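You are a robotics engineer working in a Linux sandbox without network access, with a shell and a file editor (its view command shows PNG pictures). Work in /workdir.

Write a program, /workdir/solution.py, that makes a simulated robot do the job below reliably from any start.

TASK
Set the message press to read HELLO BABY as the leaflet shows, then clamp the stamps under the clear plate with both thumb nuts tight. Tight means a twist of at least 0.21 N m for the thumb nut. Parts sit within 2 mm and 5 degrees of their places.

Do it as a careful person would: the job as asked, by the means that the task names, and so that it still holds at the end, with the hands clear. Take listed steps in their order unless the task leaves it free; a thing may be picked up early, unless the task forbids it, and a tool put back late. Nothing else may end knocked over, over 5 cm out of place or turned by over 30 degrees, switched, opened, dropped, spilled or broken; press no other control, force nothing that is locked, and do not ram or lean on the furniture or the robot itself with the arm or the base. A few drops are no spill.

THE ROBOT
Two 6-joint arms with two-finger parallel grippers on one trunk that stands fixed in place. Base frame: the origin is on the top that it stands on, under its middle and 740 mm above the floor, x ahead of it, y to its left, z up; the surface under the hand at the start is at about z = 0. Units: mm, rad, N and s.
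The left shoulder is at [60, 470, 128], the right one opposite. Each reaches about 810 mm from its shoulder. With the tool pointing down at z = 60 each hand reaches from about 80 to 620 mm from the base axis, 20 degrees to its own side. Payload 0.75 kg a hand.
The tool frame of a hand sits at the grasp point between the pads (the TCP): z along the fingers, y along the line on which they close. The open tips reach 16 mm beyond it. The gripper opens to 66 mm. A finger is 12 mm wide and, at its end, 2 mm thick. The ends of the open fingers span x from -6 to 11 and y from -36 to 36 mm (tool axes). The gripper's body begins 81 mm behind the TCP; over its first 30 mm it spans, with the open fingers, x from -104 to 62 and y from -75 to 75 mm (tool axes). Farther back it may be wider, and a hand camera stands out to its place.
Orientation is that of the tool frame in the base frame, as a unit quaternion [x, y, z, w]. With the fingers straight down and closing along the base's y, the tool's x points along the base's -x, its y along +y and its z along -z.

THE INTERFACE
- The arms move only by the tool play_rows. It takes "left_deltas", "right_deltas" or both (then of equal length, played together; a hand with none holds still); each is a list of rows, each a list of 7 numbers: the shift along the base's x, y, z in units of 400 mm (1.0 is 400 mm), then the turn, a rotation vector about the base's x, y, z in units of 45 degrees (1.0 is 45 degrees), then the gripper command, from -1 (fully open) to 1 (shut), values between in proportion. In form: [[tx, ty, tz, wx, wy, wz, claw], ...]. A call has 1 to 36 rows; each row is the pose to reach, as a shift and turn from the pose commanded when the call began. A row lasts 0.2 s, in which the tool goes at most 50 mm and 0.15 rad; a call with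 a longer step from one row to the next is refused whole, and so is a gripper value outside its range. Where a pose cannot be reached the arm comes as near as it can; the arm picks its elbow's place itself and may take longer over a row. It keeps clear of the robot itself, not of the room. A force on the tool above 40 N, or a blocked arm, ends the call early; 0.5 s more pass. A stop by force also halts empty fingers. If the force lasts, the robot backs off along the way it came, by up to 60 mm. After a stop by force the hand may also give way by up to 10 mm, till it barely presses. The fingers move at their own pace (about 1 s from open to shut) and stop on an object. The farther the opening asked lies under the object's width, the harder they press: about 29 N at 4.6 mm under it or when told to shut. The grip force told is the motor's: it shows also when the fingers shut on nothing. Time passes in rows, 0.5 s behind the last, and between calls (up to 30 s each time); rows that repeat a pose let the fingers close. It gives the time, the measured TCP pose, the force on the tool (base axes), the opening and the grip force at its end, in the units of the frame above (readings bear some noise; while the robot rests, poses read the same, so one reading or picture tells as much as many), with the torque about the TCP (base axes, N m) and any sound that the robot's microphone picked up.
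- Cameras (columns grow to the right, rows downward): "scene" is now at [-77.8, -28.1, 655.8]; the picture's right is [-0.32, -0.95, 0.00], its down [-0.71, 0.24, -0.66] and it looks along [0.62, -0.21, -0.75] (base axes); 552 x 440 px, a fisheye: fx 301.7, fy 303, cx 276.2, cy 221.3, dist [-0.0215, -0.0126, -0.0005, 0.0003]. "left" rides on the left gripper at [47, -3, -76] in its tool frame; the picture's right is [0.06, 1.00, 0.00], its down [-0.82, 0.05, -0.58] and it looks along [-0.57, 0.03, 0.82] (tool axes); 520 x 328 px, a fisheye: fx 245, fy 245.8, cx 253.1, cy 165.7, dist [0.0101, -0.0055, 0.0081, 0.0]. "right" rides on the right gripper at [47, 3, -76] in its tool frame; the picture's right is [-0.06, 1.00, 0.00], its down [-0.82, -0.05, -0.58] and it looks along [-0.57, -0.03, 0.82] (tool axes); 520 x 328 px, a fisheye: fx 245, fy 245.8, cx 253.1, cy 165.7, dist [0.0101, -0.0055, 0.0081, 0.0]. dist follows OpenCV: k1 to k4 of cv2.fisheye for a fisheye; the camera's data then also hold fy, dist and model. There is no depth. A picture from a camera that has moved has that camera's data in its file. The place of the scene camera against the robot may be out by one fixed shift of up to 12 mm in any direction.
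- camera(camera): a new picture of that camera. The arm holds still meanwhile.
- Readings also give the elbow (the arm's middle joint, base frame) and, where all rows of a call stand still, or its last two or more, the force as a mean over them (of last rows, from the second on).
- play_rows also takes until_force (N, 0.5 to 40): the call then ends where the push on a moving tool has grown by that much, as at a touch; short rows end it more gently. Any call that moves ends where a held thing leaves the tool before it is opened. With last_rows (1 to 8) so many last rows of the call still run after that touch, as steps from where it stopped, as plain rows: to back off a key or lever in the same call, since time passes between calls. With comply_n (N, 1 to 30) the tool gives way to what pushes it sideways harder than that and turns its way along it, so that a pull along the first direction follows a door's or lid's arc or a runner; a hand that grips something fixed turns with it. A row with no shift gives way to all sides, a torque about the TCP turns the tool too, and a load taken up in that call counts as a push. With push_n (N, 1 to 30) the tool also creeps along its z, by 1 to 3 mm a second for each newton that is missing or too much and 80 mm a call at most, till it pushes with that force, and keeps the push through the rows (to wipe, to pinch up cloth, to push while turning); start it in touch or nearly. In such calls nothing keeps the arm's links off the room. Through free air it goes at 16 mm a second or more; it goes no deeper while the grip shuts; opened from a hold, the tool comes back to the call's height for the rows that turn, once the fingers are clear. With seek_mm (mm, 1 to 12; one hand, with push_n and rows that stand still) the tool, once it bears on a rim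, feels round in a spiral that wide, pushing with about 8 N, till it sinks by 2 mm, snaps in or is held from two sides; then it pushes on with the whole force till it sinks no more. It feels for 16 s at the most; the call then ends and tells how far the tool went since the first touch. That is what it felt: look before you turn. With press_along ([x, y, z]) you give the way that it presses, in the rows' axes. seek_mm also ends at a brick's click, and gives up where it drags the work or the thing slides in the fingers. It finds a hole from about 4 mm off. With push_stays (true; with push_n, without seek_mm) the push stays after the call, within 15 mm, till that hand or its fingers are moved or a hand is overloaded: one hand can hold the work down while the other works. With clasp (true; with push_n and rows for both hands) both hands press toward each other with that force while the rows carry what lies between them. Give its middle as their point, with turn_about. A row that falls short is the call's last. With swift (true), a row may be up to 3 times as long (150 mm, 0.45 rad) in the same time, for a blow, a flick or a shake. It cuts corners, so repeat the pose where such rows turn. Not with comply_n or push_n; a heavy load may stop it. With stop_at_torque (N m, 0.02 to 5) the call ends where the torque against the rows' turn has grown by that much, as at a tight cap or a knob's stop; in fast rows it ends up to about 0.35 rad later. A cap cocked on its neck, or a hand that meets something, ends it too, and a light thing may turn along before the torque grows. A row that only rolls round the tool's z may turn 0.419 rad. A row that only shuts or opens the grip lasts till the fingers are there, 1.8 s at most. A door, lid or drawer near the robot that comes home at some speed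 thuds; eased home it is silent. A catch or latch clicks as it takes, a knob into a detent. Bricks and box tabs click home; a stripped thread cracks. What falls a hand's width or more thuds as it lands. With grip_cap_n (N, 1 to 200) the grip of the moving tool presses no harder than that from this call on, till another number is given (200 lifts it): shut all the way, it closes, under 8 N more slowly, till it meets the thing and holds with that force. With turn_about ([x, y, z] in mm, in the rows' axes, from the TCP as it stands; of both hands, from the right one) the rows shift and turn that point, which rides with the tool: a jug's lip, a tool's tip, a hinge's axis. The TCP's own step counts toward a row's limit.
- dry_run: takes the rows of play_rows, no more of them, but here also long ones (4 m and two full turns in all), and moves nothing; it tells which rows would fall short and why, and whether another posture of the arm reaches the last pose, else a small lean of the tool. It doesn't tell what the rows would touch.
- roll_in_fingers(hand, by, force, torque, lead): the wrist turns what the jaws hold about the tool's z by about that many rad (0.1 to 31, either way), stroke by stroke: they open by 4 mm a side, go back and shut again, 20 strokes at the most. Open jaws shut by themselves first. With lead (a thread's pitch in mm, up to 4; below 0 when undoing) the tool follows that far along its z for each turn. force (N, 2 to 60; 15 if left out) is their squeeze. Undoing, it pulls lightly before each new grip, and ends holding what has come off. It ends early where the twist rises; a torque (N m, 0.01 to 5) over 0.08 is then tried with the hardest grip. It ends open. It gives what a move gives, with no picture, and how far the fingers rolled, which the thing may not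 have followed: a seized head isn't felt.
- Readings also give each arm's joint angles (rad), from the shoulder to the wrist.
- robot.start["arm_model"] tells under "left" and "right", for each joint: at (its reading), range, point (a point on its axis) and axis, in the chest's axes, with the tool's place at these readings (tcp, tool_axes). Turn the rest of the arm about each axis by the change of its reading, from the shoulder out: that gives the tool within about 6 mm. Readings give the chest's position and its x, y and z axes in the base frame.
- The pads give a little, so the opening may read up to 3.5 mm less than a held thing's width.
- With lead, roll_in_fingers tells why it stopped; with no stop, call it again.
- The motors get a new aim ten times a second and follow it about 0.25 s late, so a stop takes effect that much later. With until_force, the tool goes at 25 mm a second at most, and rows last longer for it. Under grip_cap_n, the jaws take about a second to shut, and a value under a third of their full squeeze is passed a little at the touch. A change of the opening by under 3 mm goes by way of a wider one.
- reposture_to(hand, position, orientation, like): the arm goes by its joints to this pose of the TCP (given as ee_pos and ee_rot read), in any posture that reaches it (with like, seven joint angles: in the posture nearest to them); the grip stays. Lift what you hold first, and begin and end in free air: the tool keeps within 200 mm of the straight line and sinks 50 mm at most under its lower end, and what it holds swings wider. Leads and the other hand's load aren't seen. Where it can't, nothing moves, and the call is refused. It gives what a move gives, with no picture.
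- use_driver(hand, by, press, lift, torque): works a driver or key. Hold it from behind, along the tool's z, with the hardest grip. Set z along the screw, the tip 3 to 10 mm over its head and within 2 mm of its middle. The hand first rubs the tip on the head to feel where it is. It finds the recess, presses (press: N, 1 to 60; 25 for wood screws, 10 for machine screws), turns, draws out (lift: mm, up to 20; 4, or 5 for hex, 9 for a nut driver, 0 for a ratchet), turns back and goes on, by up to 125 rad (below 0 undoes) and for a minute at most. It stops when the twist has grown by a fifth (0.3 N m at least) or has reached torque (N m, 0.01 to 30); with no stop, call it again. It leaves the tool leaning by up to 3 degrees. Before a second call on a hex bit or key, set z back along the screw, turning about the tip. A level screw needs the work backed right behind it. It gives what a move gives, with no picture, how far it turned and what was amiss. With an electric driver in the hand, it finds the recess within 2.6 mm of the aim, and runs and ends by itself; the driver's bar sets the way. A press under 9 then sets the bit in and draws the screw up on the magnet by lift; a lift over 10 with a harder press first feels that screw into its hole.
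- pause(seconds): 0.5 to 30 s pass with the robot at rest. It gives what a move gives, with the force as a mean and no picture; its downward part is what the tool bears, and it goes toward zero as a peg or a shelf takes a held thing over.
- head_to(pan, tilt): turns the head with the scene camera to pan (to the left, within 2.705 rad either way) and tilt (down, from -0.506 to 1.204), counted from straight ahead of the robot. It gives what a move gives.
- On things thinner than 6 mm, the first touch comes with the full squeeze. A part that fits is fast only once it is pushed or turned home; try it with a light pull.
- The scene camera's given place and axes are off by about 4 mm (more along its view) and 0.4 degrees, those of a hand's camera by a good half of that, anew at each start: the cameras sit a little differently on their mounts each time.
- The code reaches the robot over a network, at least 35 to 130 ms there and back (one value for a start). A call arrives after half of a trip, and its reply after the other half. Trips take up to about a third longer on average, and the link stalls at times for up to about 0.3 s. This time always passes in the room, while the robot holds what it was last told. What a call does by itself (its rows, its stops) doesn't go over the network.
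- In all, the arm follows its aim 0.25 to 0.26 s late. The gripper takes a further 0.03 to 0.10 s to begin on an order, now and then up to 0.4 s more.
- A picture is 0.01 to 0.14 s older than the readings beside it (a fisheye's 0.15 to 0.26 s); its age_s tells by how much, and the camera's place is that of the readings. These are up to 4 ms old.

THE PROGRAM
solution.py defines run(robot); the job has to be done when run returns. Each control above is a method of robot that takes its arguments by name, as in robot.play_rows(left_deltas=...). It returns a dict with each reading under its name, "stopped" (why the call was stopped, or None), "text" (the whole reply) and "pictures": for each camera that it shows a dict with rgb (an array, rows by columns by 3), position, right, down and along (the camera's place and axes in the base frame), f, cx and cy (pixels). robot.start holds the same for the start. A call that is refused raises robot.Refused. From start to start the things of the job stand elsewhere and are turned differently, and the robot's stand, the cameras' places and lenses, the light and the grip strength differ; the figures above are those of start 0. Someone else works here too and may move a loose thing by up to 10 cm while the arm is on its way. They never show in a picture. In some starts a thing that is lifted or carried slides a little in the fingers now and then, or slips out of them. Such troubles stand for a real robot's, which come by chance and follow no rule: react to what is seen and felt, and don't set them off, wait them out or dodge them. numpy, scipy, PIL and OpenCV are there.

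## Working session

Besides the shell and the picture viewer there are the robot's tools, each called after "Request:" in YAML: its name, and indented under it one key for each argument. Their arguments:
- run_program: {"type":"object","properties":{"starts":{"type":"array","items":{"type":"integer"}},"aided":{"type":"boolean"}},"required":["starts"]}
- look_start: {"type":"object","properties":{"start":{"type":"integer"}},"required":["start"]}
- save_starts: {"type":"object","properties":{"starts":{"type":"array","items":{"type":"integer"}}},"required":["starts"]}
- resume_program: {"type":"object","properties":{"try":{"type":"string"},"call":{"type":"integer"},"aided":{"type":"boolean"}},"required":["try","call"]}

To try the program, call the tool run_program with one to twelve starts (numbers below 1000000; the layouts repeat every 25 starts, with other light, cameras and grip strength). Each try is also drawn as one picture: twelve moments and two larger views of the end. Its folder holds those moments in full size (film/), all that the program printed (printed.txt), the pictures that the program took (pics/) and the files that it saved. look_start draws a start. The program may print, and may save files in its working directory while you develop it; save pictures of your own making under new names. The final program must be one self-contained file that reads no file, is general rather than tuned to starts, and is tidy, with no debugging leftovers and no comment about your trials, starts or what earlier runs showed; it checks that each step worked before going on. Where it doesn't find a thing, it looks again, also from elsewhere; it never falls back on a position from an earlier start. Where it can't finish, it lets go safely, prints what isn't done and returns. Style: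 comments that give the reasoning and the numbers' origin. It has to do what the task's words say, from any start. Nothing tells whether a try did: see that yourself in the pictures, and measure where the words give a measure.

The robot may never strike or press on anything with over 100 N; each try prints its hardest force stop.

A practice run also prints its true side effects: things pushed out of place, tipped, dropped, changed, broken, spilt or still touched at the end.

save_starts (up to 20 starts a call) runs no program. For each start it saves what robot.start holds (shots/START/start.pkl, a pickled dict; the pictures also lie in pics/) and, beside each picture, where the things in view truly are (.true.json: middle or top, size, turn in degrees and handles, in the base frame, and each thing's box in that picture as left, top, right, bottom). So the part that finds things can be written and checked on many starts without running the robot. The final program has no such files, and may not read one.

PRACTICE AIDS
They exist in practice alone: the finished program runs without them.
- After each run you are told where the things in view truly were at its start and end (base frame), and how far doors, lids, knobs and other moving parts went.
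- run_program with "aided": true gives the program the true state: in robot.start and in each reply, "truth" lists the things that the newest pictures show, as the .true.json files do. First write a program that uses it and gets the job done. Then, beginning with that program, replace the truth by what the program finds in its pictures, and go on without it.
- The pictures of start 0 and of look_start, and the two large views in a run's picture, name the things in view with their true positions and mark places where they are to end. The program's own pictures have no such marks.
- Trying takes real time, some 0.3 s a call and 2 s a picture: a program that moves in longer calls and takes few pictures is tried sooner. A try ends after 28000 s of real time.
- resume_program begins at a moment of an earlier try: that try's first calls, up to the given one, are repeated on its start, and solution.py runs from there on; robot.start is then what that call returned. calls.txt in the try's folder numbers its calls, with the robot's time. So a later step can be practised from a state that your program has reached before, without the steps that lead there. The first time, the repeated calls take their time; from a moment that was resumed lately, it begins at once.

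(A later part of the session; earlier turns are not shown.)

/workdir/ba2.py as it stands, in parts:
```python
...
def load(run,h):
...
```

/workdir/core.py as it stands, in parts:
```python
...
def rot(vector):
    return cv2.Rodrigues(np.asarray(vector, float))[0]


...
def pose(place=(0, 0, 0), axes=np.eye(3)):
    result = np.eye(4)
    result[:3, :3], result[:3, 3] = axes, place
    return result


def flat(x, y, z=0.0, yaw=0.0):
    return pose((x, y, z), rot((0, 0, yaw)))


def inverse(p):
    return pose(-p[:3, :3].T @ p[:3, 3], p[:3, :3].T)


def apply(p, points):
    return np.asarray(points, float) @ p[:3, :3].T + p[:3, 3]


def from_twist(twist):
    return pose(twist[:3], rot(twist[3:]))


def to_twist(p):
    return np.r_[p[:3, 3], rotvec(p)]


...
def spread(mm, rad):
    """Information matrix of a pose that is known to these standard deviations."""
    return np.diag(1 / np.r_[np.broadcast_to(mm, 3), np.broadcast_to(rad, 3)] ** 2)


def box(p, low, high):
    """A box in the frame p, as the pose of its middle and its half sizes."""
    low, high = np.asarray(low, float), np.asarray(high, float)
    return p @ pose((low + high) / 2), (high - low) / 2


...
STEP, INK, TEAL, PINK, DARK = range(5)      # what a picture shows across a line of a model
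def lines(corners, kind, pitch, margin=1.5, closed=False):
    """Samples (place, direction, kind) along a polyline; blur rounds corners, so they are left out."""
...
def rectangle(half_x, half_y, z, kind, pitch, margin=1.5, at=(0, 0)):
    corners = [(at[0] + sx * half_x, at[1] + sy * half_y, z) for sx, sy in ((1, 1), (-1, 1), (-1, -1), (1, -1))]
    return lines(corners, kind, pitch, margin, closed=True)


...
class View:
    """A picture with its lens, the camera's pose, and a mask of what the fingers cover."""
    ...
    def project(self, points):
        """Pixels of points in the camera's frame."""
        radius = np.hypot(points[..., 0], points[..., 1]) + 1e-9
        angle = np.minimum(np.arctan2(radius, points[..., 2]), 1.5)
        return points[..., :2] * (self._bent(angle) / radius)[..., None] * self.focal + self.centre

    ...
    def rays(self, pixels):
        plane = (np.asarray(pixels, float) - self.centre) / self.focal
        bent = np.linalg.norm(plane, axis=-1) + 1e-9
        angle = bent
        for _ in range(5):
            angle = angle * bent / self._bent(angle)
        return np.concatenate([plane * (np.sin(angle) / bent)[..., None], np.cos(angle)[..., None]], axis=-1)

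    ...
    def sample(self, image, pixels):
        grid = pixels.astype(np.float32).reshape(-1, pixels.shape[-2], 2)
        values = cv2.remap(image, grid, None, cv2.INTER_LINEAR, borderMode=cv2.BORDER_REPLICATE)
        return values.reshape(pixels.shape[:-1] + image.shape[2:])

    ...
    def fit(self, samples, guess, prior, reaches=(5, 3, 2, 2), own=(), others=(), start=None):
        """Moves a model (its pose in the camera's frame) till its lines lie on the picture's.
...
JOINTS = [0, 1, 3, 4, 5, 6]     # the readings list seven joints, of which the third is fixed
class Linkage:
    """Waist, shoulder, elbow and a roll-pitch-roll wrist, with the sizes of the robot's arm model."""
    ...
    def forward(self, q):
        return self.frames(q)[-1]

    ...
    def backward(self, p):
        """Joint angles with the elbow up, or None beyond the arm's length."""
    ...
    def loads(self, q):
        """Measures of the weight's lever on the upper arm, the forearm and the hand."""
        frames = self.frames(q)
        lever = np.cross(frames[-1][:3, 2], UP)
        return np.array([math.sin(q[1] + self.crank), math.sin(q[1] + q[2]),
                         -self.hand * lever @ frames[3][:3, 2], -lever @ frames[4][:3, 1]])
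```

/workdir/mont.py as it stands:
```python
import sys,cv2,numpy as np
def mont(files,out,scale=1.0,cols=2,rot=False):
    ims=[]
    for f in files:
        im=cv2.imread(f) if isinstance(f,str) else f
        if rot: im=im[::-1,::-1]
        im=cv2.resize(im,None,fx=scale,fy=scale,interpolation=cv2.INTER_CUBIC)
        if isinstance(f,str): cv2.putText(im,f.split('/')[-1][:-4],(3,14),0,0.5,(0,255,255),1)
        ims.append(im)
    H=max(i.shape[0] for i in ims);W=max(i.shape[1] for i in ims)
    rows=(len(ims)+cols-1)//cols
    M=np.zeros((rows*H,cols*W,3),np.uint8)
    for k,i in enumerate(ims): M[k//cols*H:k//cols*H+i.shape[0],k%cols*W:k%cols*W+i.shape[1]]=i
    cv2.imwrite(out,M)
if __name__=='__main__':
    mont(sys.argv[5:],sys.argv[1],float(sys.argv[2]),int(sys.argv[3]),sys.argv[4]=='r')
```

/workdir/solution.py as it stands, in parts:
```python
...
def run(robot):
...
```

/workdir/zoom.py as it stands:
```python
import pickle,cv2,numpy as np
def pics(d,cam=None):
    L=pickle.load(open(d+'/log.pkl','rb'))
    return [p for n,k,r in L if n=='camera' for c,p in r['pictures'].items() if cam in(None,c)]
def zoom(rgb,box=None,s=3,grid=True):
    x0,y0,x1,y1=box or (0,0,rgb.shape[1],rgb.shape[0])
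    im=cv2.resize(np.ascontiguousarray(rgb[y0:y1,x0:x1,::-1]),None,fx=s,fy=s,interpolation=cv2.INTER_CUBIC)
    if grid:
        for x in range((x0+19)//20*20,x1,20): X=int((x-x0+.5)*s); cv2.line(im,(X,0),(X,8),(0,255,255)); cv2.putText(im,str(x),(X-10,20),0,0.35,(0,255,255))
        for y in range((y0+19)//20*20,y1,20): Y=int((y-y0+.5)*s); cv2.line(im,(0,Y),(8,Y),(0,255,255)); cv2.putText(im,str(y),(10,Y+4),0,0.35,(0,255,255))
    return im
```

```bash
cd /workdir; cat ba2.py; cat sweep.py; cat kin0.py; cat solution.py; cat ba.py | head -80
```

```text
from core import *; import pickle
np.set_printoptions(linewidth=220,suppress=True,precision=2)
def fingers_mask(v,X,w):
    m=np.zeros(v.grey.shape,np.uint8)
    for s in(1,-1):
        pts=np.vstack([finger_slice(w,s,b) for b in np.arange(0,60,6)])
        cv2.fillConvexPoly(m,cv2.convexHull(v.project(apply(inverse(X),pts)).round().astype(np.int32)),1)
    v.covered|=cv2.dilate(m,np.ones((7,7),np.uint8))>0
    v.covered|=ndimage.binary_dilation(ndimage.binary_opening(v.grey<60,iterations=5),iterations=4)
def load(run,h):
    L=pickle.load(open(run+'/log.pkl','rb'));st=L[0][2];K=Linkage(st['arm_model'][h],np.array([0,0,128.]))
    D=[]
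    for n,k,r in L:
        if h+'_joint angles' in r: last=r
        if n=='camera' and h in r['pictures']:
            D.append(dict(v=View(r['pictures'][h]),q0=np.array(last[h+'_joint angles'])[JOINTS],w=last[h+'_grip_width'],tag=k.get('tag')))
    Xr=from_twist(np.mean([to_twist(inverse(K.forward(d['q0']))@d['v'].pose) for d in D],0))
    X=inverse(D[0]['v'].fit(finger_lines(D[0]['w']),inverse(Xr),spread(2.5,.004),(12,8,4,2,2)).pose)
    for d in D: d['q']=K.backward(d['v'].pose@inverse(Xr)); fingers_mask(d['v'],X,d['w'])
    return K,X,D
G0=dict(zt=20,px=13.1,py=11.2,row=21.95,pitch=25.35,zb=17.6,bx=55.3,by=112.1,ax=23.1,ay=75.2,fx=44,fy=100)
def model(g):
    zt=g['zt'];S=[rectangle(g['fx'],g['fy'],zt,STEP,5,4)]
    for x,n in((g['row'],5),(-g['row'],4)):
        for i in range(n): S.append(rectangle(g['px'],g['py'],zt,STEP,4.5,3,(x,(i-(n-1)/2)*g['pitch'])))
    for a in(1,-1):
        for b in(1,-1):
            c=np.array([(44.5,g['ay']),(g['bx'],g['ay']),(g['bx'],g['by']),(g['ax'],g['by']),(g['ax'],100.5)])*(a,b)
            S.append(lines(np.c_[c,[g['zb']]*5][::a*b],STEP,5,2))
    return np.vstack(S)
def true_q(K,q,x):
    l=K.loads(q);return q+x[:6]+np.array([0,x[6]*l[0]+x[7]*l[1],x[8]*l[1],x[9]*l[2],x[9]*l[3],0])
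def solve(K,X,D,org,S,x=None,verbose=True):
    sd=np.r_[[.04]*6,[.02]*4,[1.,1.,2.5],[.003]*3,10,10,5,.01]
    sd[16:18]=1e-3;sd[19]=1e-6
    x=np.zeros(20) if x is None else x
    cam=lambda d,x:K.forward(true_q(K,d['q'],x))@X@from_twist(x[10:16])
    obj=lambda x:flat(*(np.array(org)+x[16:19]),x[19])
    for reaches,pr in(((12,8,5),spread(4,.02)),((6,4,2),spread(1.5,.01)),((3,2,2),spread(1,.006)),((3,2,2),spread(1,.006))):
        for d in D: d['f']=d['v'].fit(S,inverse(cam(d,x))@obj(x),pr,reaches,start=d.pop('init',None))
        def res(x):
            out=[]
            for d in D:
                e=to_twist(inverse(d['f'].pose)@inverse(cam(d,x))@obj(x));d['e']=e
                C=np.linalg.inv(d['f'].information+1e-6*np.eye(6))*4+np.diag([.3]*3+[.002]*3)**2
                r=np.linalg.solve(np.linalg.cholesky(C),e);out.append(r/(1+r@r/20)**.25)
            return np.r_[np.concatenate(out),x/sd]
        for it in range(5):
            r=res(x);J=np.array([(res(x+np.eye(20)[j]*sd[j]*.01)-r)/(sd[j]*.01) for j in range(20)]).T
            x=x-np.linalg.lstsq(J*sd,r,rcond=None)[0]*sd
        res(x);E=np.array([d['e'] for d in D])
        if verbose: print('off',(x[:6]*1e3).round(),'flex',(x[6:10]*1e3).round(),'cam',x[10:13],(x[13:16]*1e3).round(),'z',x[18].round(2),'mad',1.48*np.median(abs(E),0)*[1,1,1,1e3,1e3,1e3],'q',np.median([d['f'].quality for d in D]).round(2))
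    for d in D: d['T']=inverse(obj(x))@cam(d,x)
    return x
if __name__=='__main__':
    old=pickle.load(open('ba.pkl','rb'));out={}
    for run in('runs/005_start4','runs/005_start6'):
        K,X,D=load(run,'right');print(X[:3,3])
        for d,o in zip(D,old[run][1]): d['init']=inverse(o['T'])
        x=solve(K,X,D,(295,-130,0),model(G0));out[run]=(K,X,D,x)
        print(np.array([d['f'].quality for d in D]))
    pickle.dump(out,open('ba2.pkl','wb'))
from ba2 import *
from mont import mont
out=pickle.load(open('ba2.pkl','rb'))
def avg(D,z,xr,yr,s=4,P=np.eye(4),maxd=400):
    xs=np.arange(xr[1],xr[0],-1/s);ys=np.arange(yr[1],yr[0],-1/s)
    X=apply(P,np.stack(np.broadcast_arrays(xs[:,None],ys[None,:],z),-1));A=0;W=1e-9
    for d in D:
        c=apply(inverse(d['T']),X);uv=d['v'].project(c);r=np.linalg.norm(c,axis=2);w=d['v'].shows(uv)*(r<maxd)/r**2
        A=A+d['v'].sample(d['v'].rgb,uv)*w[...,None];W=W+w
    im=np.ascontiguousarray((A/W[...,None]).clip(0,255).astype(np.uint8)[...,::-1])
    st=10 if s<8 else 2
    for y in range(int(np.ceil(yr[0]/st))*st,int(yr[1]),st): c=int((yr[1]-y)*s);cv2.line(im,(c,0),(c,6),(0,255,255));cv2.putText(im,str(y),(c-10,16),0,.33,(0,255,255))
    for x in range(int(np.ceil(xr[0]/st))*st,int(xr[1]),st): c=int((xr[1]-x)*s);cv2.line(im,(0,c),(6,c),(0,255,255));cv2.putText(im,str(x),(8,c+4),0,.33,(0,255,255))
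    return im
if __name__=='__main__':
    D=out['runs/005_start4'][2]
    a=np.hstack([avg(D,4,(-80,80),(60,130),4),avg(D,12,(-80,80),(125,320),4),avg(D,17,(-80,80),(0,130),4)])
    b=np.hstack([avg(D,z,(-16,16),(70,102),6) for z in(28,30,32,34,36,44,47,49)])
    c=np.hstack([avg(D,z,(-38,-6),(-3,29),6) for z in(20,18,16,15,14,12,10,8)])
    mont([a,np.vstack([b,c])],'v/a.png',1,1)
import numpy as np
from scipy.spatial.transform import Rotation as Rot
IDX=[0,1,3,4,5,6]
def T_(R,p):
    T=np.eye(4);T[:3,:3]=R;T[:3,3]=p;return T
class Kin:
    def __init__(s,start,h):
        m=start['arm_model'][h]; C=T_(np.array(start['chest axes']).T*0+np.eye(3),[0,0,128.0])
        s.at=np.array(m['at'])[IDX]; s.pt=np.array(m['point'])[IDX]+C[:3,3]; s.ax=np.array(m['axis'])[IDX]; s.ax/=np.linalg.norm(s.ax,axis=1)[:,None]
        s.M=T_(Rot.from_matrix(np.array(m['tool_axes']).T).as_matrix(),np.array(m['tcp'])+C[:3,3])
    def fk(s,q,jac=False):
        T=np.eye(4);A=[];P=[]
        for i in range(6):
            A.append(T[:3,:3]@s.ax[i]);P.append(T[:3,:3]@s.pt[i]+T[:3,3])
            R=Rot.from_rotvec(s.ax[i]*(q[i]-s.at[i])).as_matrix()
            T=T@T_(R,s.pt[i]-R@s.pt[i])
        T=T@s.M
        if jac: return T,np.array([np.r_[np.cross(a,T[:3,3]-p),a] for a,p in zip(A,P)]).T
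        return T
    def ik(s,T,q):
        q=np.array(q,float)
        for _ in range(100):
            F,J=s.fk(q,True); e=np.r_[T[:3,3]-F[:3,3],Rot.from_matrix(T[:3,:3]@F[:3,:3].T).as_rotvec()]
            d=np.linalg.solve(J,e); q+=d*min(1,0.2/(abs(d).max()+1e-12))
            if abs(d).max()<1e-8:break
        return q
DOWN=Rot.from_quat([0,1,0,0])
def pose(p,yaw=0,pitch=0,roll=0):
    return T_((Rot.from_euler('z',yaw,degrees=True)*Rot.from_euler('y',-pitch,degrees=True)*Rot.from_euler('x',roll,degrees=True)*DOWN).as_matrix(),p)
class Mv:
    def __init__(s,robot):
        s.r=robot; s.cmd={h:T_(Rot.from_quat(robot.start[h+'_ee_rot']).as_matrix(),robot.start[h+'_ee_pos']) for h in ('left','right')}; s.g={'left':-1,'right':-1}
    def move(s,h,T,g=None,hold=2,v=35,**k):
        T0=s.cmd[h]; g=s.g[h] if g is None else g
        d=T[:3,3]-T0[:3,3]; w=Rot.from_matrix(T[:3,:3]@T0[:3,:3].T).as_rotvec()
        n=int(max(1,np.ceil(np.linalg.norm(d)/v),np.ceil(np.linalg.norm(w)/0.12)))
        rows=[[float(x) for x in list(d*min(1,(i+1)/n)/400)+list(w*min(1,(i+1)/n)/(np.pi/4))+[g]] for i in range(n+hold)]
        s.r.tag=(h,T.copy())
        r=s.r.play_rows(**{h+'_deltas':rows},**k)
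        s.cmd[h]=T.copy(); s.g[h]=g
        return r
import sys; sys.path.insert(0,'/workdir')
from kin0 import *; from dev import Log
def run(robot):
    R=Log(robot); m=Mv(R)
    try:
        th=robot.start['truth']
        m.move('left',pose([330,330,200],40))
        m.move('right',pose([330,-480,200],-30))
        for g in (-1,-.5,0,.25,.6,1):
            for h in('left','right'):
                r=m.move(h,m.cmd[h],g=g,hold=6); print(h,g,r[h+'_grip_width'],r[h+'_finger_force']); R.camera(camera=h)
        # the left camera looks at the right hand
        m.move('left',pose([250,170,190],-90,50),g=-1)
        for yaw in (90,45,0,180):
            m.move('right',pose([250,50,200],yaw-(1 if yaw==180 else 0)),g=0); R.camera(camera='left')
        m.move('right',pose([300,-200,200],0),g=-1)
        m.move('left',pose([300,200,200],0))
        for t in th:
            x,y,z=t['centre']
            if t['name']=='press frame' or t['name']=='leaflet' or np.hypot(x,y)<170: continue
            h='left' if y>0 else 'right'
            if np.hypot(x-60,abs(y)-470)>590 or np.hypot(x-60,abs(y)-470)<200: continue
            y0=np.degrees(np.arctan2(y-(470 if y>0 else -470),x-60))
            print(t)
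            m.move(h,pose([x,y,130],y0))
            for dy,pit,zz in((0,-20,62),(70,0,55),(-70,0,55))+(((20,-20,130),) if 'plate' in t['name'] else()):
                if 'plate' in t['name']: zz+=20
                T=pose([x,y,zz],y0+dy,pit); T[:3,3]+=T[:3,0]*(-5 if pit==0 else 5)
                m.move(h,T); R.tag=t; R.camera(camera=h)
            m.move(h,pose([x,y,150],y0))
            m.move(h,pose([300,250 if y>0 else -250,170],y0))
    finally: R.save()
import pickle,sys
from vis0 import *; from kin0 import *; from zoom import *
from scipy import ndimage as ndi
np.set_printoptions(linewidth=200,suppress=True,precision=2)
G0=dict(zt=20,px=13.3,py=11.3,row=22,pitch=25,zb=20,bx=54,by=110,bi=44.3,bj=100.3,ax=20,ay=76,zs=8,sx=59,sy=115,sty=85,zp=32,rp=9)
def seg(a,b,step,kind,m=1.0):
    a=np.array(a,float);b=np.array(b,float);L=np.linalg.norm(b-a);t=(b-a)/L
    return a,b,kind
def model(g):
    S=[]
    def add(a,b,kind,n,m=.08):
        a=np.array(a,float);b=np.array(b,float)
        for s in np.linspace(m,1-m,n): S.append(np.r_[a+(b-a)*s,(b-a)/np.linalg.norm(b-a),kind])
    zt=g['zt']
    for s in(1,-1):
        add((44*s,-72,zt),(44*s,72,zt),0,24,.02); add((-18,100*s,zt),(18,100*s,zt),0,6)
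        add((g['sx']*s,-112,g['zs']),(g['sx']*s,112,g['zs']),3,30,.02); add((-56,g['sy']*s,g['zs']),(56,g['sy']*s,g['zs']),3,15,.02)
    for x,n in((g['row'],5),(-g['row'],4)):
        for i in range(n):
            y=(i-(n-1)/2)*g['pitch']
            for s in(1,-1):
                add((x+s*g['px'],y-g['py'],zt),(x+s*g['px'],y+g['py'],zt),4,5,.15)
                add((x-g['px'],y+s*g['py'],zt),(x+g['px'],y+s*g['py'],zt),4,5,.15)
    zb=g['zb']
    for a in(1,-1):
        for b in(1,-1):
            c=[(g['bi'],g['ay']),(g['bx'],g['ay']),(g['bx'],g['by']),(g['ax'],g['by']),(g['ax'],g['bj'])]
            for (u,v),(u2,v2),n in zip(c,c[1:],(3,8,8,3)): add((a*u,b*v,zb),(a*u2,b*v2,zb),1,n,.2 if n==3 else .08)
    return np.array(S)
def chans(p):
    f=p['rgb'].astype(np.float32); l=np.log(f+8)
    return np.dstack([l.mean(2),(l[...,0]-l[...,1])*2,(l[...,2]-l[...,1])*2]).astype(np.float32)
def fingers(p):
    g=p['rgb'].max(2); m=(g<75).astype(np.uint8); m=cv2.morphologyEx(m,cv2.MORPH_OPEN,np.ones((7,7),np.uint8))
    n,lab,st,_=cv2.connectedComponentsWithStats(m); keep=np.isin(lab,[i for i in range(1,n) if st[i,4]>1500])
    return cv2.dilate(keep.astype(np.uint8),np.ones((11,11),np.uint8))>0
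def match(p,C,M,T,S,rng,sig):
    Ti=inv(T);X=ap(Ti,S[:,:3]);uv=proj(p,X);d=proj(p,ap(Ti,S[:,:3]+S[:,3:6]*.5))-uv
    d/=np.linalg.norm(d,axis=1)[:,None]+1e-9;n=np.c_[-d[:,1],d[:,0]]
    ok=(uv[:,0]>3)&(uv[:,0]<516)&(uv[:,1]>3)&(uv[:,1]<324)
    ok[ok]&=~M[uv[ok,1].astype(int),uv[ok,0].astype(int)]
    o=np.arange(-rng-3,rng+3.01,.5)
    pr=0
    for a in(-1.5,0,1.5):
        q=(uv[:,None]+n[:,None]*o[None,:,None]+a*d[:,None]).astype(np.float32)
        pr=pr+cv2.remap(C,q[...,0],q[...,1],cv2.INTER_LINEAR,borderMode=cv2.BORDER_REPLICATE)/3
    gr=ndi.gaussian_filter1d(pr,sig*2,axis=1,order=1)*2
    r=np.linalg.norm(gr,axis=2); r[S[:,6]==1]=np.abs(gr[S[:,6]==1][...,1])
    r=r[:,5:-5];o=o[5:-5]
    pk=(r[:,1:-1]>=r[:,:-2])&(r[:,1:-1]>r[:,2:])
    sc=np.where(pk,np.minimum(r[:,1:-1],.08)*np.exp(-.5*(o[1:-1]/(rng*.6))**2),0)
    j=sc.argmax(1)+1;i=np.arange(len(j));a,b,c=r[i,j-1],r[i,j],r[i,j+1]
    off=o[j]+.25*(a-c)/(a-2*b+c-1e-9)
    ok&=(sc.max(1)>0)&(b>.012)
    return ok,uv+n*off[:,None],n,np.minimum(b,.05)/.05
def refine(p,C,M,T,S,sched):
    for rng,sig,kinds in sched:
        s=S[np.isin(S[:,6],kinds)]
        ok,uv,n,w=match(p,C,M,T,s,rng,sig)
        T0=T
        f=lambda v:np.r_[(((proj(p,ap(inv(T0@exp6(v)),s[ok,:3]))-uv[ok])*n[ok]).sum(1))*w[ok],v[:3]/10,v[3:]/.05]
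        r=least_squares(f,np.zeros(6),loss='cauchy',f_scale=rng/5,x_scale=[100,100,100,1,1,1]);T=T0@exp6(r.x)
    return T,r.fun[:-6]
def coarse(p,C,T):
    teal=np.clip((np.median(C[...,1])-C[...,1]-.2)/.2,0,1).astype(np.float32);teal[fingers(p)]=0
    teal=cv2.GaussianBlur(teal,(0,0),1.5)
    g=G0;pos=[];neg=[]
    for a in(1,-1):
        for b in(1,-1):
            pos+=[(a*49,b*v,20) for v in(80,88,96,105)]+[(a*u,b*105,20) for u in(24,32,40)]
            neg+=[(a*39,b*v,20) for v in(80,88,96)]+[(a*u,b*95,20) for u in(24,32)]+[(a*49,b*68,20),(a*12,b*105,20)]
    X=np.array(pos+neg,float);w=np.r_[np.ones(len(pos)),-np.ones(len(neg))]
    rs=np.random.default_rng(0);best=np.zeros(6);sd=np.array([5,5,5,.04,.04,.04])
    Xc=ap(inv(T),X)
    for it in range(5):
        V=best+rs.normal(size=(3000,6))*sd;V[0]=best
        Y=np.einsum('kji,knj->kni',Rot.from_rotvec(V[:,3:]).as_matrix(),Xc[None]-V[:,None,:3])
        q=proj(p,Y).astype(np.float32);s=cv2.remap(teal,q[...,0],q[...,1],cv2.INTER_LINEAR)@w-.3*((V/[5,5,5,.04,.04,.04])**2).sum(1)
        best=V[s.argmax()];sd=sd*.6
    return T@exp6(best)
```

View /workdir/start0/pics/000_scene.png

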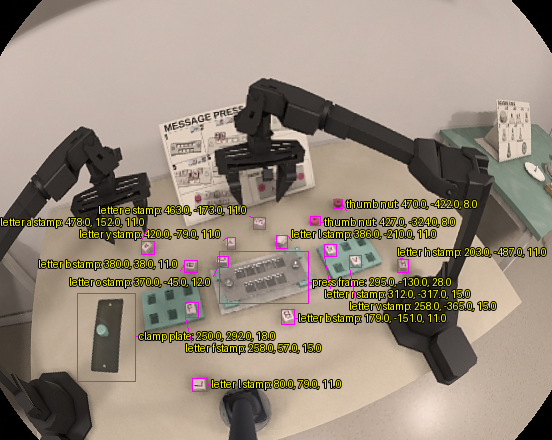

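```bash
cd /workdir; ls runs/006_start3/pics | head -8; python3 - <<'E'
from zoom import *; from mont import mont
P=pics('runs/006_start3')
mont([P[i]['rgb'][::-1,::-1,::-1].copy() for i in (16,17,19,20,34,35,37,38)],'v/a.png',1.2,2)
E
```

```text
000_left.json
000_left.png
000_right.json
000_right.png
000_scene.json
000_scene.png
005_left.json
005_left.png
```

View /workdir/v/a.png

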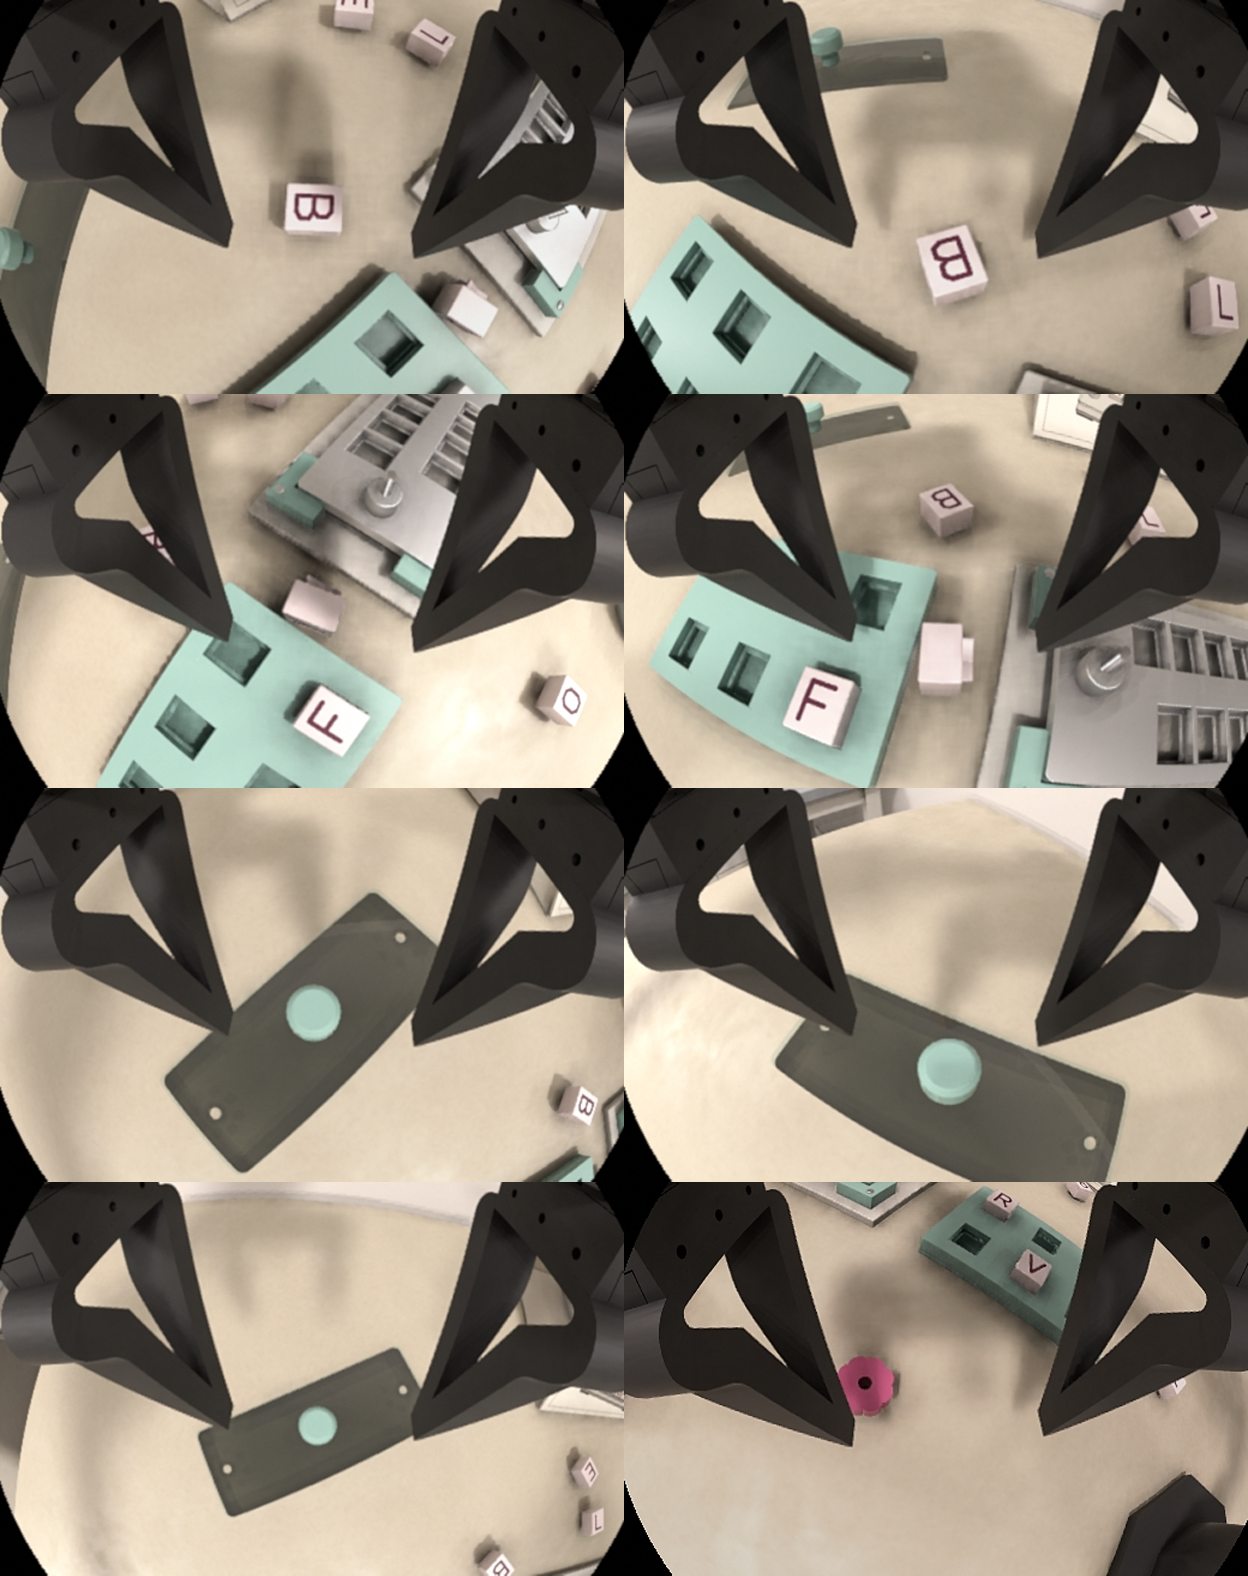

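```bash
cd /workdir; cat > an3.py <<'E'
from core import *; import pickle
from scipy.spatial.transform import Rotation as Rot
np.set_printoptions(linewidth=220,suppress=True,precision=1)
for run in('runs/005_start4','runs/005_start6'):
    L=pickle.load(open(run+'/log.pkl','rb'));st=L[0][2];h='right';K=Linkage(st['arm_model'][h],np.array([0,0,128.]))
    cmd=pose(np.array(st[h+'_ee_pos'])+(2,0,8),rot((0,np.pi,0)))
    ee=lambda r:pose(r[h+'_ee_pos'],Rot.from_quat(r[h+'_ee_rot']).as_matrix())
    rows=[];qp=np.array(st[h+'_joint angles'])[JOINTS];Xs=[]
    for n,k,r in L[1:]:
        if n=='play_rows' and h+'_deltas' in k:
            d=np.array(k[h+'_deltas'][-1]);cmd=pose(cmd[:3,3]+d[:3]*400,rot(d[3:6]*np.pi/4)@cmd[:3,:3])
            q=np.array(r[h+'_joint angles'])[JOINTS];qe=K.backward(ee(r))
            rows.append(dict(q=q,qe=qe,qc=K.backward(cmd),dq=q-qp,oor='out of reach' in r['text'],n=len(k[h+'_deltas'])));qp=q;last=r
        if n=='camera' and h in r['pictures']:
            rows[-1]['cam']=View(r['pictures'][h]).pose
    X=from_twist(np.mean([to_twist(inverse(K.forward(d['q']))@d['cam']) for d in rows if 'cam' in d],0))
    A=np.array([np.r_[d['q']-K.backward(d['cam']@inverse(X)),d['qe']-K.backward(d['cam']@inverse(X))] for d in rows if 'cam' in d])*1e3
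    print(A.std(0),A.mean(0))
    for d in rows[:200:1]:
        if run[-1]=='4': print(d['oor'],d['n'],(d['qc']-d['qe'])*1e3,d['dq']*1e3,K.loads(d['q']).round(2)*10)
print(last['text'])
E
python3 an3.py | cut -c1-170 | head -120
```

```text
[1.  1.1 1.4 0.8 0.9 1.  0.9 1.  1.7 1.2 1.6 1.3] [ 0.9 -2.1  2.9 -0.  -0.1  0.9  1.  -1.8  2.7 -0.2 -0.1  2. ]
False 16 [ 3.7 -3.1 -4.6 -1.8 -2.8  3.8] [   53.     5.   306.    22.  -328. -1509.] [ 4.1  9.6 -0.2 -0.1]
False 3 [-2.3 -0.1 -6.1  5.   1.2  5.7] [8. 2. 5. 0. 2. 0.] [ 4.1  9.6 -0.2 -0.2]
False 3 [-0.8 -0.3 -8.9  2.1  3.   9.4] [2. 3. 7. 6. 2. 0.] [ 4.1  9.6 -0.3 -0.3]
False 3 [-1.  -3.  -9.4  0.2  1.   2.7] [ 5.  7.  5.  7.  6. 12.] [ 4.2  9.5 -0.3 -0.5]
False 3 [-1.3 -3.2 -4.1  4.3 -0.2  1.1] [4. 4. 0. 0. 4. 5.] [ 4.2  9.5 -0.3 -0.5]
False 3 [ 0.4 -3.9 -2.3  1.5 -0.3  3.6] [3. 3. 4. 5. 3. 2.] [ 4.3  9.5 -0.4 -0.6]
False 3 [ 1.8 -3.7 -3.6 -1.4  1.8  5.8] [4. 4. 3. 5. 4. 3.] [ 4.3  9.5 -0.4 -0.8]
False 3 [-0.7 -3.  -4.7  3.  -0.   2. ] [5. 3. 7. 0. 3. 7.] [ 4.3  9.4 -0.4 -0.9]
False 3 [-2.2 -5.2 -4.9  5.   0.2  0.7] [4. 5. 2. 0. 4. 4.] [ 4.4  9.4 -0.4 -1. ]
False 3 [-2.  -5.5 -5.1  5.  -0.2  1.3] [1. 0. 2. 2. 0. 0.] [ 4.4  9.4 -0.4 -1. ]
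False 3 [-1.6 -4.6 -4.5  5.5 -0.8  3.3] [0. 0. 1. 0. 2. 0.] [ 4.4  9.4 -0.4 -1. ]
False 3 [-5.6 -8.5 -9.3  1.8 -4.  -1. ] [ 0.  0.  0.  0. -2.  0.] [ 4.4  9.4 -0.4 -1. ]
False 3 [ -7.1 -15.1 -14.1  -1.8  -2.7  -3.3] [-3.  0.  0. -2. -7. -4.] [ 4.4  9.4 -0.4 -1. ]
False 3 [ -9.1 -20.3 -20.2  -0.7  -0.6   1. ] [ -5.   0.  -1.  -7.  -9. -12.] [ 4.4  9.4 -0.4 -0.9]
False 3 [-11.4 -22.3 -20.9   1.7  -0.9  -3.4] [-4.  0. -6. -5.  0. -2.] [ 4.4  9.4 -0.3 -0.8]
False 3 [ -9.5 -22.4 -23.1  -3.1   3.9  -1.5] [ -3.  -5.  -1.  -2. -10.  -3.] [ 4.3  9.5 -0.3 -0.6]
False 3 [-10.7 -25.2 -22.4   0.4  -3.3  -3.7] [-4.  0. -6. -5.  2. -2.] [ 4.3  9.5 -0.3 -0.6]
False 3 [ -8.6 -24.9 -21.9  -2.6  -2.   -2.2] [-7. -3. -5. -2. -4. -7.] [ 4.3  9.5 -0.2 -0.5]
False 3 [ -6.1 -26.8 -16.5   0.6  -4.4   0.8] [-5. -4. -9. -7. -2. -5.] [ 4.3  9.5 -0.2 -0.3]
False 3 [ -7.9 -22.4 -20.3  -2.8  -2.9  -1.4] [-2. -7. -1.  0. -5. -4.] [ 4.2  9.6 -0.2 -0.2]
False 3 [ -9.  -23.1 -17.4  -0.7  -7.9  -1.6] [-3. -3. -7. -7.  2. -1.] [ 4.2  9.6 -0.1 -0.1]
False 4 [-1.2 -3.8 -2.2  3.8 -1.7  7.6] [33. 19. 33. 37. 31. 31.] [ 4.4  9.4 -0.4 -0.9]
False 3 [ -6.7 -23.5 -22.   -0.   -1.7   1.9] [-23.  -7. -16. -25. -24. -24.] [ 4.3  9.5 -0.2 -0.5]
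False 3 [ -2.8 -24.5 -17.6  -4.   -1.1   1.9] [ 0. -4. -2.  0.  2. -4.] [ 4.3  9.5 -0.2 -0.4]
False 3 [ -2.3 -20.3 -13.1  -0.8  -0.8  -0.7] [ 4. -7.  0. -8.  3. -2.] [ 4.2  9.5 -0.1 -0.4]
False 3 [ -1.2 -22.4  -9.1  -0.4   2.6  -3.2] [ 1. -1.  0. -4.  2. -1.] [ 4.2  9.6 -0.1 -0.4]
False 3 [ -1.6 -20.8  -6.4  -1.1  -2.2  -4.1] [ 6. -7.  2. -3.  8. -4.] [ 4.1  9.6 -0.1 -0.4]
False 3 [ -1.3 -20.6  -8.   -0.   -3.7  -4.7] [ 3. -4.  5. -4.  6. -3.] [ 4.1  9.6 -0.  -0.5]
False 3 [ -0.7 -20.8  -4.9   0.8   0.6  -3.4] [ 2. -3.  0. -5.  0. -6.] [ 4.1  9.6 -0.  -0.5]
False 3 [  2.7 -24.5  -2.4  -4.2  -0.1  -2.1] [ 2.  0.  2.  0.  5. -7.] [ 4.1  9.6  0.  -0.5]
False 3 [ -2.3 -26.4  -0.6   2.8  -5.6  -2.1] [ 7. -2.  0. -9.  7.  0.] [ 4.   9.6  0.1 -0.6]
False 3 [ -1.3 -27.3   0.6   1.8  -4.9  -3.1] [0. 0. 0. 0. 0. 0.] [ 4.   9.6  0.1 -0.6]
False 3 [  0.2 -25.3   0.6  -0.9  -3.5  -3.2] [ 0. -2.  2.  0.  0.  0.] [ 4.   9.6  0.1 -0.6]
False 3 [ -3.8 -20.9  -3.9   3.2  -7.4   0.8] [0. 0. 0. 0. 0. 0.] [ 4.   9.6  0.1 -0.6]
False 3 [-10.4 -15.   -9.3   6.5  -5.4   6.9] [ 0. -2.  0.  4. -9.  0.] [ 4.   9.6  0.  -0.5]
False 3 [ -8.4  -7.8 -16.7  -0.7  -3.1   4.6] [-7.  0.  0. 14. -7.  7.] [ 4.   9.6 -0.1 -0.4]
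False 3 [ -9.4  -8.9 -12.5   1.6  -7.8   3.5] [-4.  6. -7.  0.  0.  6.] [ 4.1  9.6 -0.1 -0.4]
False 3 [ -8.8  -4.2 -16.8   3.7   0.2   5.6] [ -5.   0.   0.   5. -12.   3.] [ 4.1  9.6 -0.1 -0.3]
False 3 [-11.2  -4.9 -17.1   6.3   1.5   1.8] [ 0.  3. -4.  0. -5.  7.] [ 4.1  9.6 -0.1 -0.2]
False 3 [ -8.2  -5.5 -17.3   1.9  -2.5   5.2] [-9.  5. -3.  9.  0.  0.] [ 4.1  9.6 -0.2 -0.2]
False 3 [-11.8  -5.6 -18.3   5.8  -5.2   1.1] [ 0.  4. -2.  0. -4.  7.] [ 4.2  9.6 -0.2 -0.2]
False 3 [-13.2  -5.5 -15.8   8.5  -7.6   2.5] [-2.  5. -7.  0.  0.  5.] [ 4.2  9.6 -0.2 -0.2]
False 3 [ -6.7  -6.  -18.3  -1.4  -4.4   5.4] [-10.   4.  -2.  14.  -7.   0.] [ 4.2  9.6 -0.3 -0.2]
False 3 [ -3.4 -22.7  -3.8   1.3  -1.7  -5.7] [ 37. -25.  27. -44.  42. -31.] [ 4.   9.6  0.1 -0.6]
False 3 [ -8.8  -3.4 -19.9   7.6  -4.9   3. ] [-23.  11. -14.  24. -28.  21.] [ 4.1  9.6 -0.2 -0.3]
False 15 [ -9.8  -3.8 -21.6   2.6   2.6   4.7] [  -4.  459. -583.  117.  465. 1471.] [ 7.7  9.9 -1.3 -3.6]
False 9 [ -8.9 -20.9   2.2   3.2  -6.   -7.4] [-120. -709.  757. -101. -367. -855.] [ 1.7  9.8 -0.3 -0.5]
False 11 [ -1.3 -12.2 -10.   -9.   -6.5  -4.8] [ 204.  675. -705. -255.  449. -684.] [ 7.5  9.8  2.1 -4.5]
False 8 [ -3.  -29.5   4.1  -1.5  -9.   -8.4] [  47. -422.  655.  -85. -728. -358.] [4.1 9.1 2.5 0.1]
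False 9 [ -6.   -4.5 -21.7   2.    4.1  10.3] [-192.  313. -740.  304.  813.  337.] [ 6.7 10.   0.  -3.5]
False 9 [ -0.6 -28.6  -1.7  -4.4  -1.   10.2] [ 136. -222.  434.  -90. -274.  841.] [ 5.   9.8  0.9 -2.9]
False 11 [ -4.1 -18.5  -0.8  -1.1  -4.7   7. ] [ -52. -363.  562.  147. -686.  824.] [ 1.6  9.2 -0.4  1.9]
False 9 [ -7.1  -4.5 -19.    3.1  -0.6  10.6] [ -80.  276. -503.  230.  457.  625.] [ 4.2  9.8 -2.7 -0.5]
False 12 [-2.  -1.6 -6.4 -1.3  2.3  6.5] [  92.   12.  138. -434. -190. 1248.] [ 4.3  9.5  1.3 -0. ]
False 11 [ -7.2 -17.   -9.5   4.2   2.    0.7] [ -298.  -178.   150.   567.    82. -1372.] [ 2.6  9.6 -3.8 -0.8]
False 10 [  0.2  -4.3 -26.4  -6.3   7.   -4.7] [ 230.  476. -649. -188.  480. -484.] [ 6.8  9.9 -2.2 -3.5]
False 7 [  2.2 -23.3  -7.   -7.2   2.3  11.3] [ 203. -239.  482. -348. -611.    7.] [4.8 9.3 1.  0. ]
False 4 [  2.8 -29.7 -10.   -4.   -8.7  14.4] [ 38. -28. -42.   7.  63. 245.] [4.6 9.6 1.  0.1]
False 12 [ -9.   -4.1 -21.4   1.    1.9   0.4] [ -235.   117.  -211.   217.   344. -1311.] [ 5.6  9.8 -1.  -2.4]
False 7 [ -8.2 -23.9  -2.    1.6  -4.1  -0.4] [ -18. -214.  185.  -32.  -98. -532.] [ 3.7  9.8 -0.7 -1.1]
False 12 [ -6.   -6.3 -16.9   3.5  -2.9  -3.4] [ -178.    27.   -16.   110.  -235. -1257.] [ 3.9  9.8 -1.7  1.1]
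False 12 [-13.4 -21.    0.5   5.7  -0.8   1.5] [ -82. -211.  288.   42.   89. 1073.] [ 1.9  9.7 -2.1 -0.6]
False 7 [ -4.5  -0.7 -25.6  -1.6   2.8   6.3] [ 463.  103.  -58. -324. -163. 1007.] [2.9 9.5 0.9 0.6]
False 12 [-9.  -9.6 -3.   2.8 -2.3  9.6] [-213.    4.  133.  151. -106.  906.] [ 3.   9.  -0.4  0.3]
False 6 [ -8.8 -21.9  -1.9   3.7  -4.6   4.5] [ -95.  -40.   79.  178. -143.  241.] [ 2.6  8.9 -1.6  1.2]
False 11 [ -1.6 -16.1 -20.    1.6   0.1   2.3] [ 264.  -84.  -30. -361.    1. 1464.] [1.8 9.3 1.  2.4]
False 13 [ -6.4  -2.2 -24.6  -2.2   6.2   4.2] [ -248.   448.  -545.   456.   578. -1485.] [ 5.8  9.6 -3.1 -2.3]
False 9 [  2.3 -28.9   2.3  -3.7  -5.2  -0.1] [ 152.  -43.    9. -273.  -17. -520.] [ 5.5  9.7 -0.5 -1.8]
False 6 [ -5.3 -26.9  -3.4  -3.3   1.1  -0.7] [-143.  -75.   77.   51.   96. -567.] [ 4.9  9.7 -1.  -2.7]
False 9 [  2.5  -5.2 -20.1  -4.2   2.5  10.8] [ 405.   68. -195. -239.   14. 1051.] [ 5.4  9.9  1.3 -1.6]
False 8 [ -5.7  -4.1 -21.3  -2.    3.8  -4.5] [-164.   90.  -77.  136.  155. -767.] [ 6.2  9.9  0.  -3.3]
False 13 [-9.1 -8.4 -0.2 -3.1 -3.4 -2.3] [  -30.    84.    54.  -159.   -31. -1239.] [ 6.8  9.7  1.5 -4.2]
False 9 [ -6.7 -30.6  -0.4   7.   -2.7   3.8] [-185. -125.  113.  300. -267. -813.] [ 5.8  9.7 -1.4 -1.6]
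False 8 [  0.9 -18.   -4.5  -3.8   3.5  11.9] [ 122. -348.  283. -291.   12.  747.] [ 2.7  9.8  1.5 -1.1]
False 9 [-9.2 -8.1 -9.7  2.9 -8.7 11.3] [-92.  23. -35. 237. -91. 654.] [ 2.9  9.8 -0.8 -0. ]
False 10 [ -7.8  -6.8 -19.9   3.3   4.7   8.5] [  -7.  318. -326.   21.  377.  787.] [ 5.8  9.9 -1.  -3.6]
False 12 [ -0.  -23.5  -4.2  -6.2   1.4  11.4] [ 293. -156.  232. -209. -421. 1369.] [ 4.4  9.7  1.  -0.3]
False 10 [-11.  -20.6   2.5   6.9 -10.   -2.1] [ -91. -335.  503.  120. -663.  647.] [ 1.3  9.2 -0.1  4.5]
False 12 [ -4.1  -1.1 -22.8  -5.6   3.2   3.9] [ -181.   311.  -367.    98.   618. -1279.] [ 4.2  9.4 -1.1 -1. ]
False 8 [ -1.7 -20.9  -2.    7.3  -2.3  -4.5] [   7.  -25.   94.  124. -220. -614.] [ 4.   9.1 -1.9  0.4]
False 6 [  1.9  -1.1 -21.3  -7.1   3.3   3.9] [ 108.  145. -408. -162.  628.   33.] [ 5.3  9.9 -0.8 -3. ]
[1.  1.  1.3 0.7 0.8 1.2 0.9 1.1 1.3 1.  1.2 1.5] [ 0.2  2.  -2.9 -0.1  0.8  0.2  0.1  2.1 -2.8 -0.3  0.3  1.3]
t: 157.7
left_ee_pos: [300.1, 329.5, 284.0]
left_ee_rot: [-0.001, 1.0, -0.003, 0.0]
left_ft_force: [0.2, -0.1, -0.8]
left_mean force: [-0.19, 0.0, 0.09]
left_moment: [0.03, -0.02, 0.02]
left_grip_width: 65.8
left_finger_force: 0.0
left_joint angles: [0.525, -0.255, 0.0, 1.658, 0.005, 1.737, 0.527]
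left_elbow: [44.4, 476.1, 434.1]
right_ee_pos: [256.6, -124.4, 148.3]
right_ee_rot: [-0.098, 0.982, -0.099, -0.125]
right_ft_force: [-4.2, -7.6, -2.5]
right_mean force: [-4.23, -7.46, -1.89]
right_moment: [0.13, -0.03, -0.07]
right_grip_width: 65.7
right_finger_force: 0.1
right_joint angles: [1.014, 0.363, 0.0, 1.372, 0.079, 1.717, 0.815]
right_elbow: [147.4, -328.9, 388.3]
right joints allow a turn about the tool's z of: [2.094, -3.84]
chest position: [0.1, 0.1, 128.1]
chest axes: [[1.0, 0.0, 0.0], [0.0, 1.0, 0.0], [0.0, 0.0, 1.0]]
head pan, tilt: [-0.452, 1.201]
```

```bash
cd /workdir; cat > let.py <<'E'
from ba2 import *
from mont import mont
def stamp_box(hx=13,hy=11,lo=6,hi=22):
    S=[rectangle(hx,hy,hi,STEP,2.5,2),rectangle(hx,hy,lo,STEP,2.5,2)]
    for a in(1,-1):
        for b in(1,-1): S.append(lines([(a*hx,b*hy,lo),(a*hx,b*hy,hi)],STEP,2.5,2))
    return np.vstack(S)
def rect(v,P,z,half,s):
    xs=np.arange(half,-half,-1/s)-.5/s
    X=apply(P,np.stack(np.broadcast_arrays(xs[:,None],xs[None,:],z),-1))
    im=np.ascontiguousarray(v.sample(v.rgb,v.project(X)).clip(0,255).astype(np.uint8)[...,::-1])
    return im
if __name__=='__main__':
  out=[];keep=[]
  for h in('left','right'):
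    K,X,D=load('runs/006_start3',h)
    for d in D:
        t=d['tag']
        if not isinstance(t,dict) or 'stamp' not in t['name'] or t['tilt']: continue
        P=flat(*t['centre'][:2],t['centre'][2]-11,np.radians(t['yaw']+90));v=d['v']
        g=inverse(K.forward(d['q'])@X)@P
        # coarse: ink centroid near the guess
        l=np.log(v.rgb+8);m=(l[...,0]+l[...,2]-2*l[...,1]>.35)&~v.covered
        n,lab,st,ce=cv2.connectedComponentsWithStats(m.astype(np.uint8));u=v.project(apply(g,(0,0,22)))
        i=np.argmin([np.hypot(*(c-u))+(1e3 if s[4]<40 else 0) for c,s in zip(ce,st)]);c=st[i,:2]+st[i,2:4]/2
        a=apply(g,(0,0,22));g=pose(v.rays(c)*np.linalg.norm(a)-a)@g
        f=v.fit(stamp_box(),g,spread(4,.04),(8,5,3,2,2),own=[box(np.eye(4),(-13,-11,6),(13,11,22))])
        print(t['name'],round(f.quality,2),f.count,to_twist(inverse(g)@f.pose))
        im=rect(v,f.pose,22,15,10)
        for k in range(-14,15,2): cv2.line(im,(150-k*10,0),(150-k*10,8 if k%10 else 16),(255,0,0));cv2.line(im,(0,150-k*10),(8 if k%10 else 16,150-k*10),(255,0,0))
        cv2.rectangle(im,(40,20),(260,280),(0,255,0))
        out.append(im);keep.append((t['name'],v,f.pose,f.quality))
  pickle.dump(keep,open('let.pkl','wb'))
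  mont(out,'v/a.png',.8,6)
E
python3 let.py
```

```text
letter b stamp 0.93 53 [-0.3   2.99 -3.39  0.12  0.01  0.03]
letter b stamp 0.91 66 [-1.49  0.44 -4.11  0.01  0.02 -0.  ]
letter b stamp 0.84 66 [ 0.59 -0.6  -2.51  0.02  0.02  0.05]
letter l stamp 0.83 66 [ 1.68 -4.35 -1.56 -0.06  0.01  0.03]
letter l stamp 0.95 52 [ 2.32 -0.32 -4.23  0.01 -0.02  0.02]
letter l stamp 0.7 66 [-2.42 -2.93 -5.92  0.    0.14  0.02]
letter e stamp 0.94 53 [ 0.09  2.57 -3.33  0.11  0.    0.02]
letter e stamp 0.89 66 [-1.71  0.47 -3.79  0.01  0.02 -0.01]
letter e stamp 0.86 66 [ 0.31 -0.23 -1.22  0.04  0.02  0.04]
letter f stamp 0.87 66 [-1.74 -3.76 -2.68 -0.1  -0.02  0.01]
letter f stamp 0.89 66 [ 2.45 -0.48 -5.57 -0.01 -0.07 -0.  ]
letter f stamp 0.77 66 [-3.02 -2.41 -1.79  0.01  0.02  0.01]
letter h stamp 0.66 42 [ 2.2   0.37  5.23  0.02 -0.    0.04]
letter h stamp 0.88 53 [ 1.43 -1.56 -3.62 -0.07  0.03  0.05]
letter h stamp 0.97 66 [-1.   -1.64 -4.54 -0.05  0.02  0.05]
letter b stamp 0.93 43 [-3.95 -0.84 -2.27  0.08  0.02  0.07]
letter b stamp 0.76 66 [-1.25  0.94 -2.63  0.02  0.01  0.07]
letter b stamp 0.94 66 [ 1.16  0.37 -4.65  0.05 -0.02  0.06]
letter r stamp 0.91 41 [ 1.17  0.81 -4.3  -0.03 -0.02  0.07]
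letter r stamp 0.79 66 [ 2.47  0.2  -2.95 -0.03 -0.07  0.04]
letter r stamp 0.95 66 [ 1.11 -2.37 -3.82 -0.07 -0.03  0.07]
letter v stamp 0.92 42 [ 0.41  1.   -4.63 -0.02 -0.03  0.07]
letter v stamp 0.74 66 [ 0.11 -1.47 -3.54 -0.03 -0.06  0.06]
letter v stamp 0.99 66 [-0.53 -0.02 -4.7  -0.06 -0.05  0.07]
```

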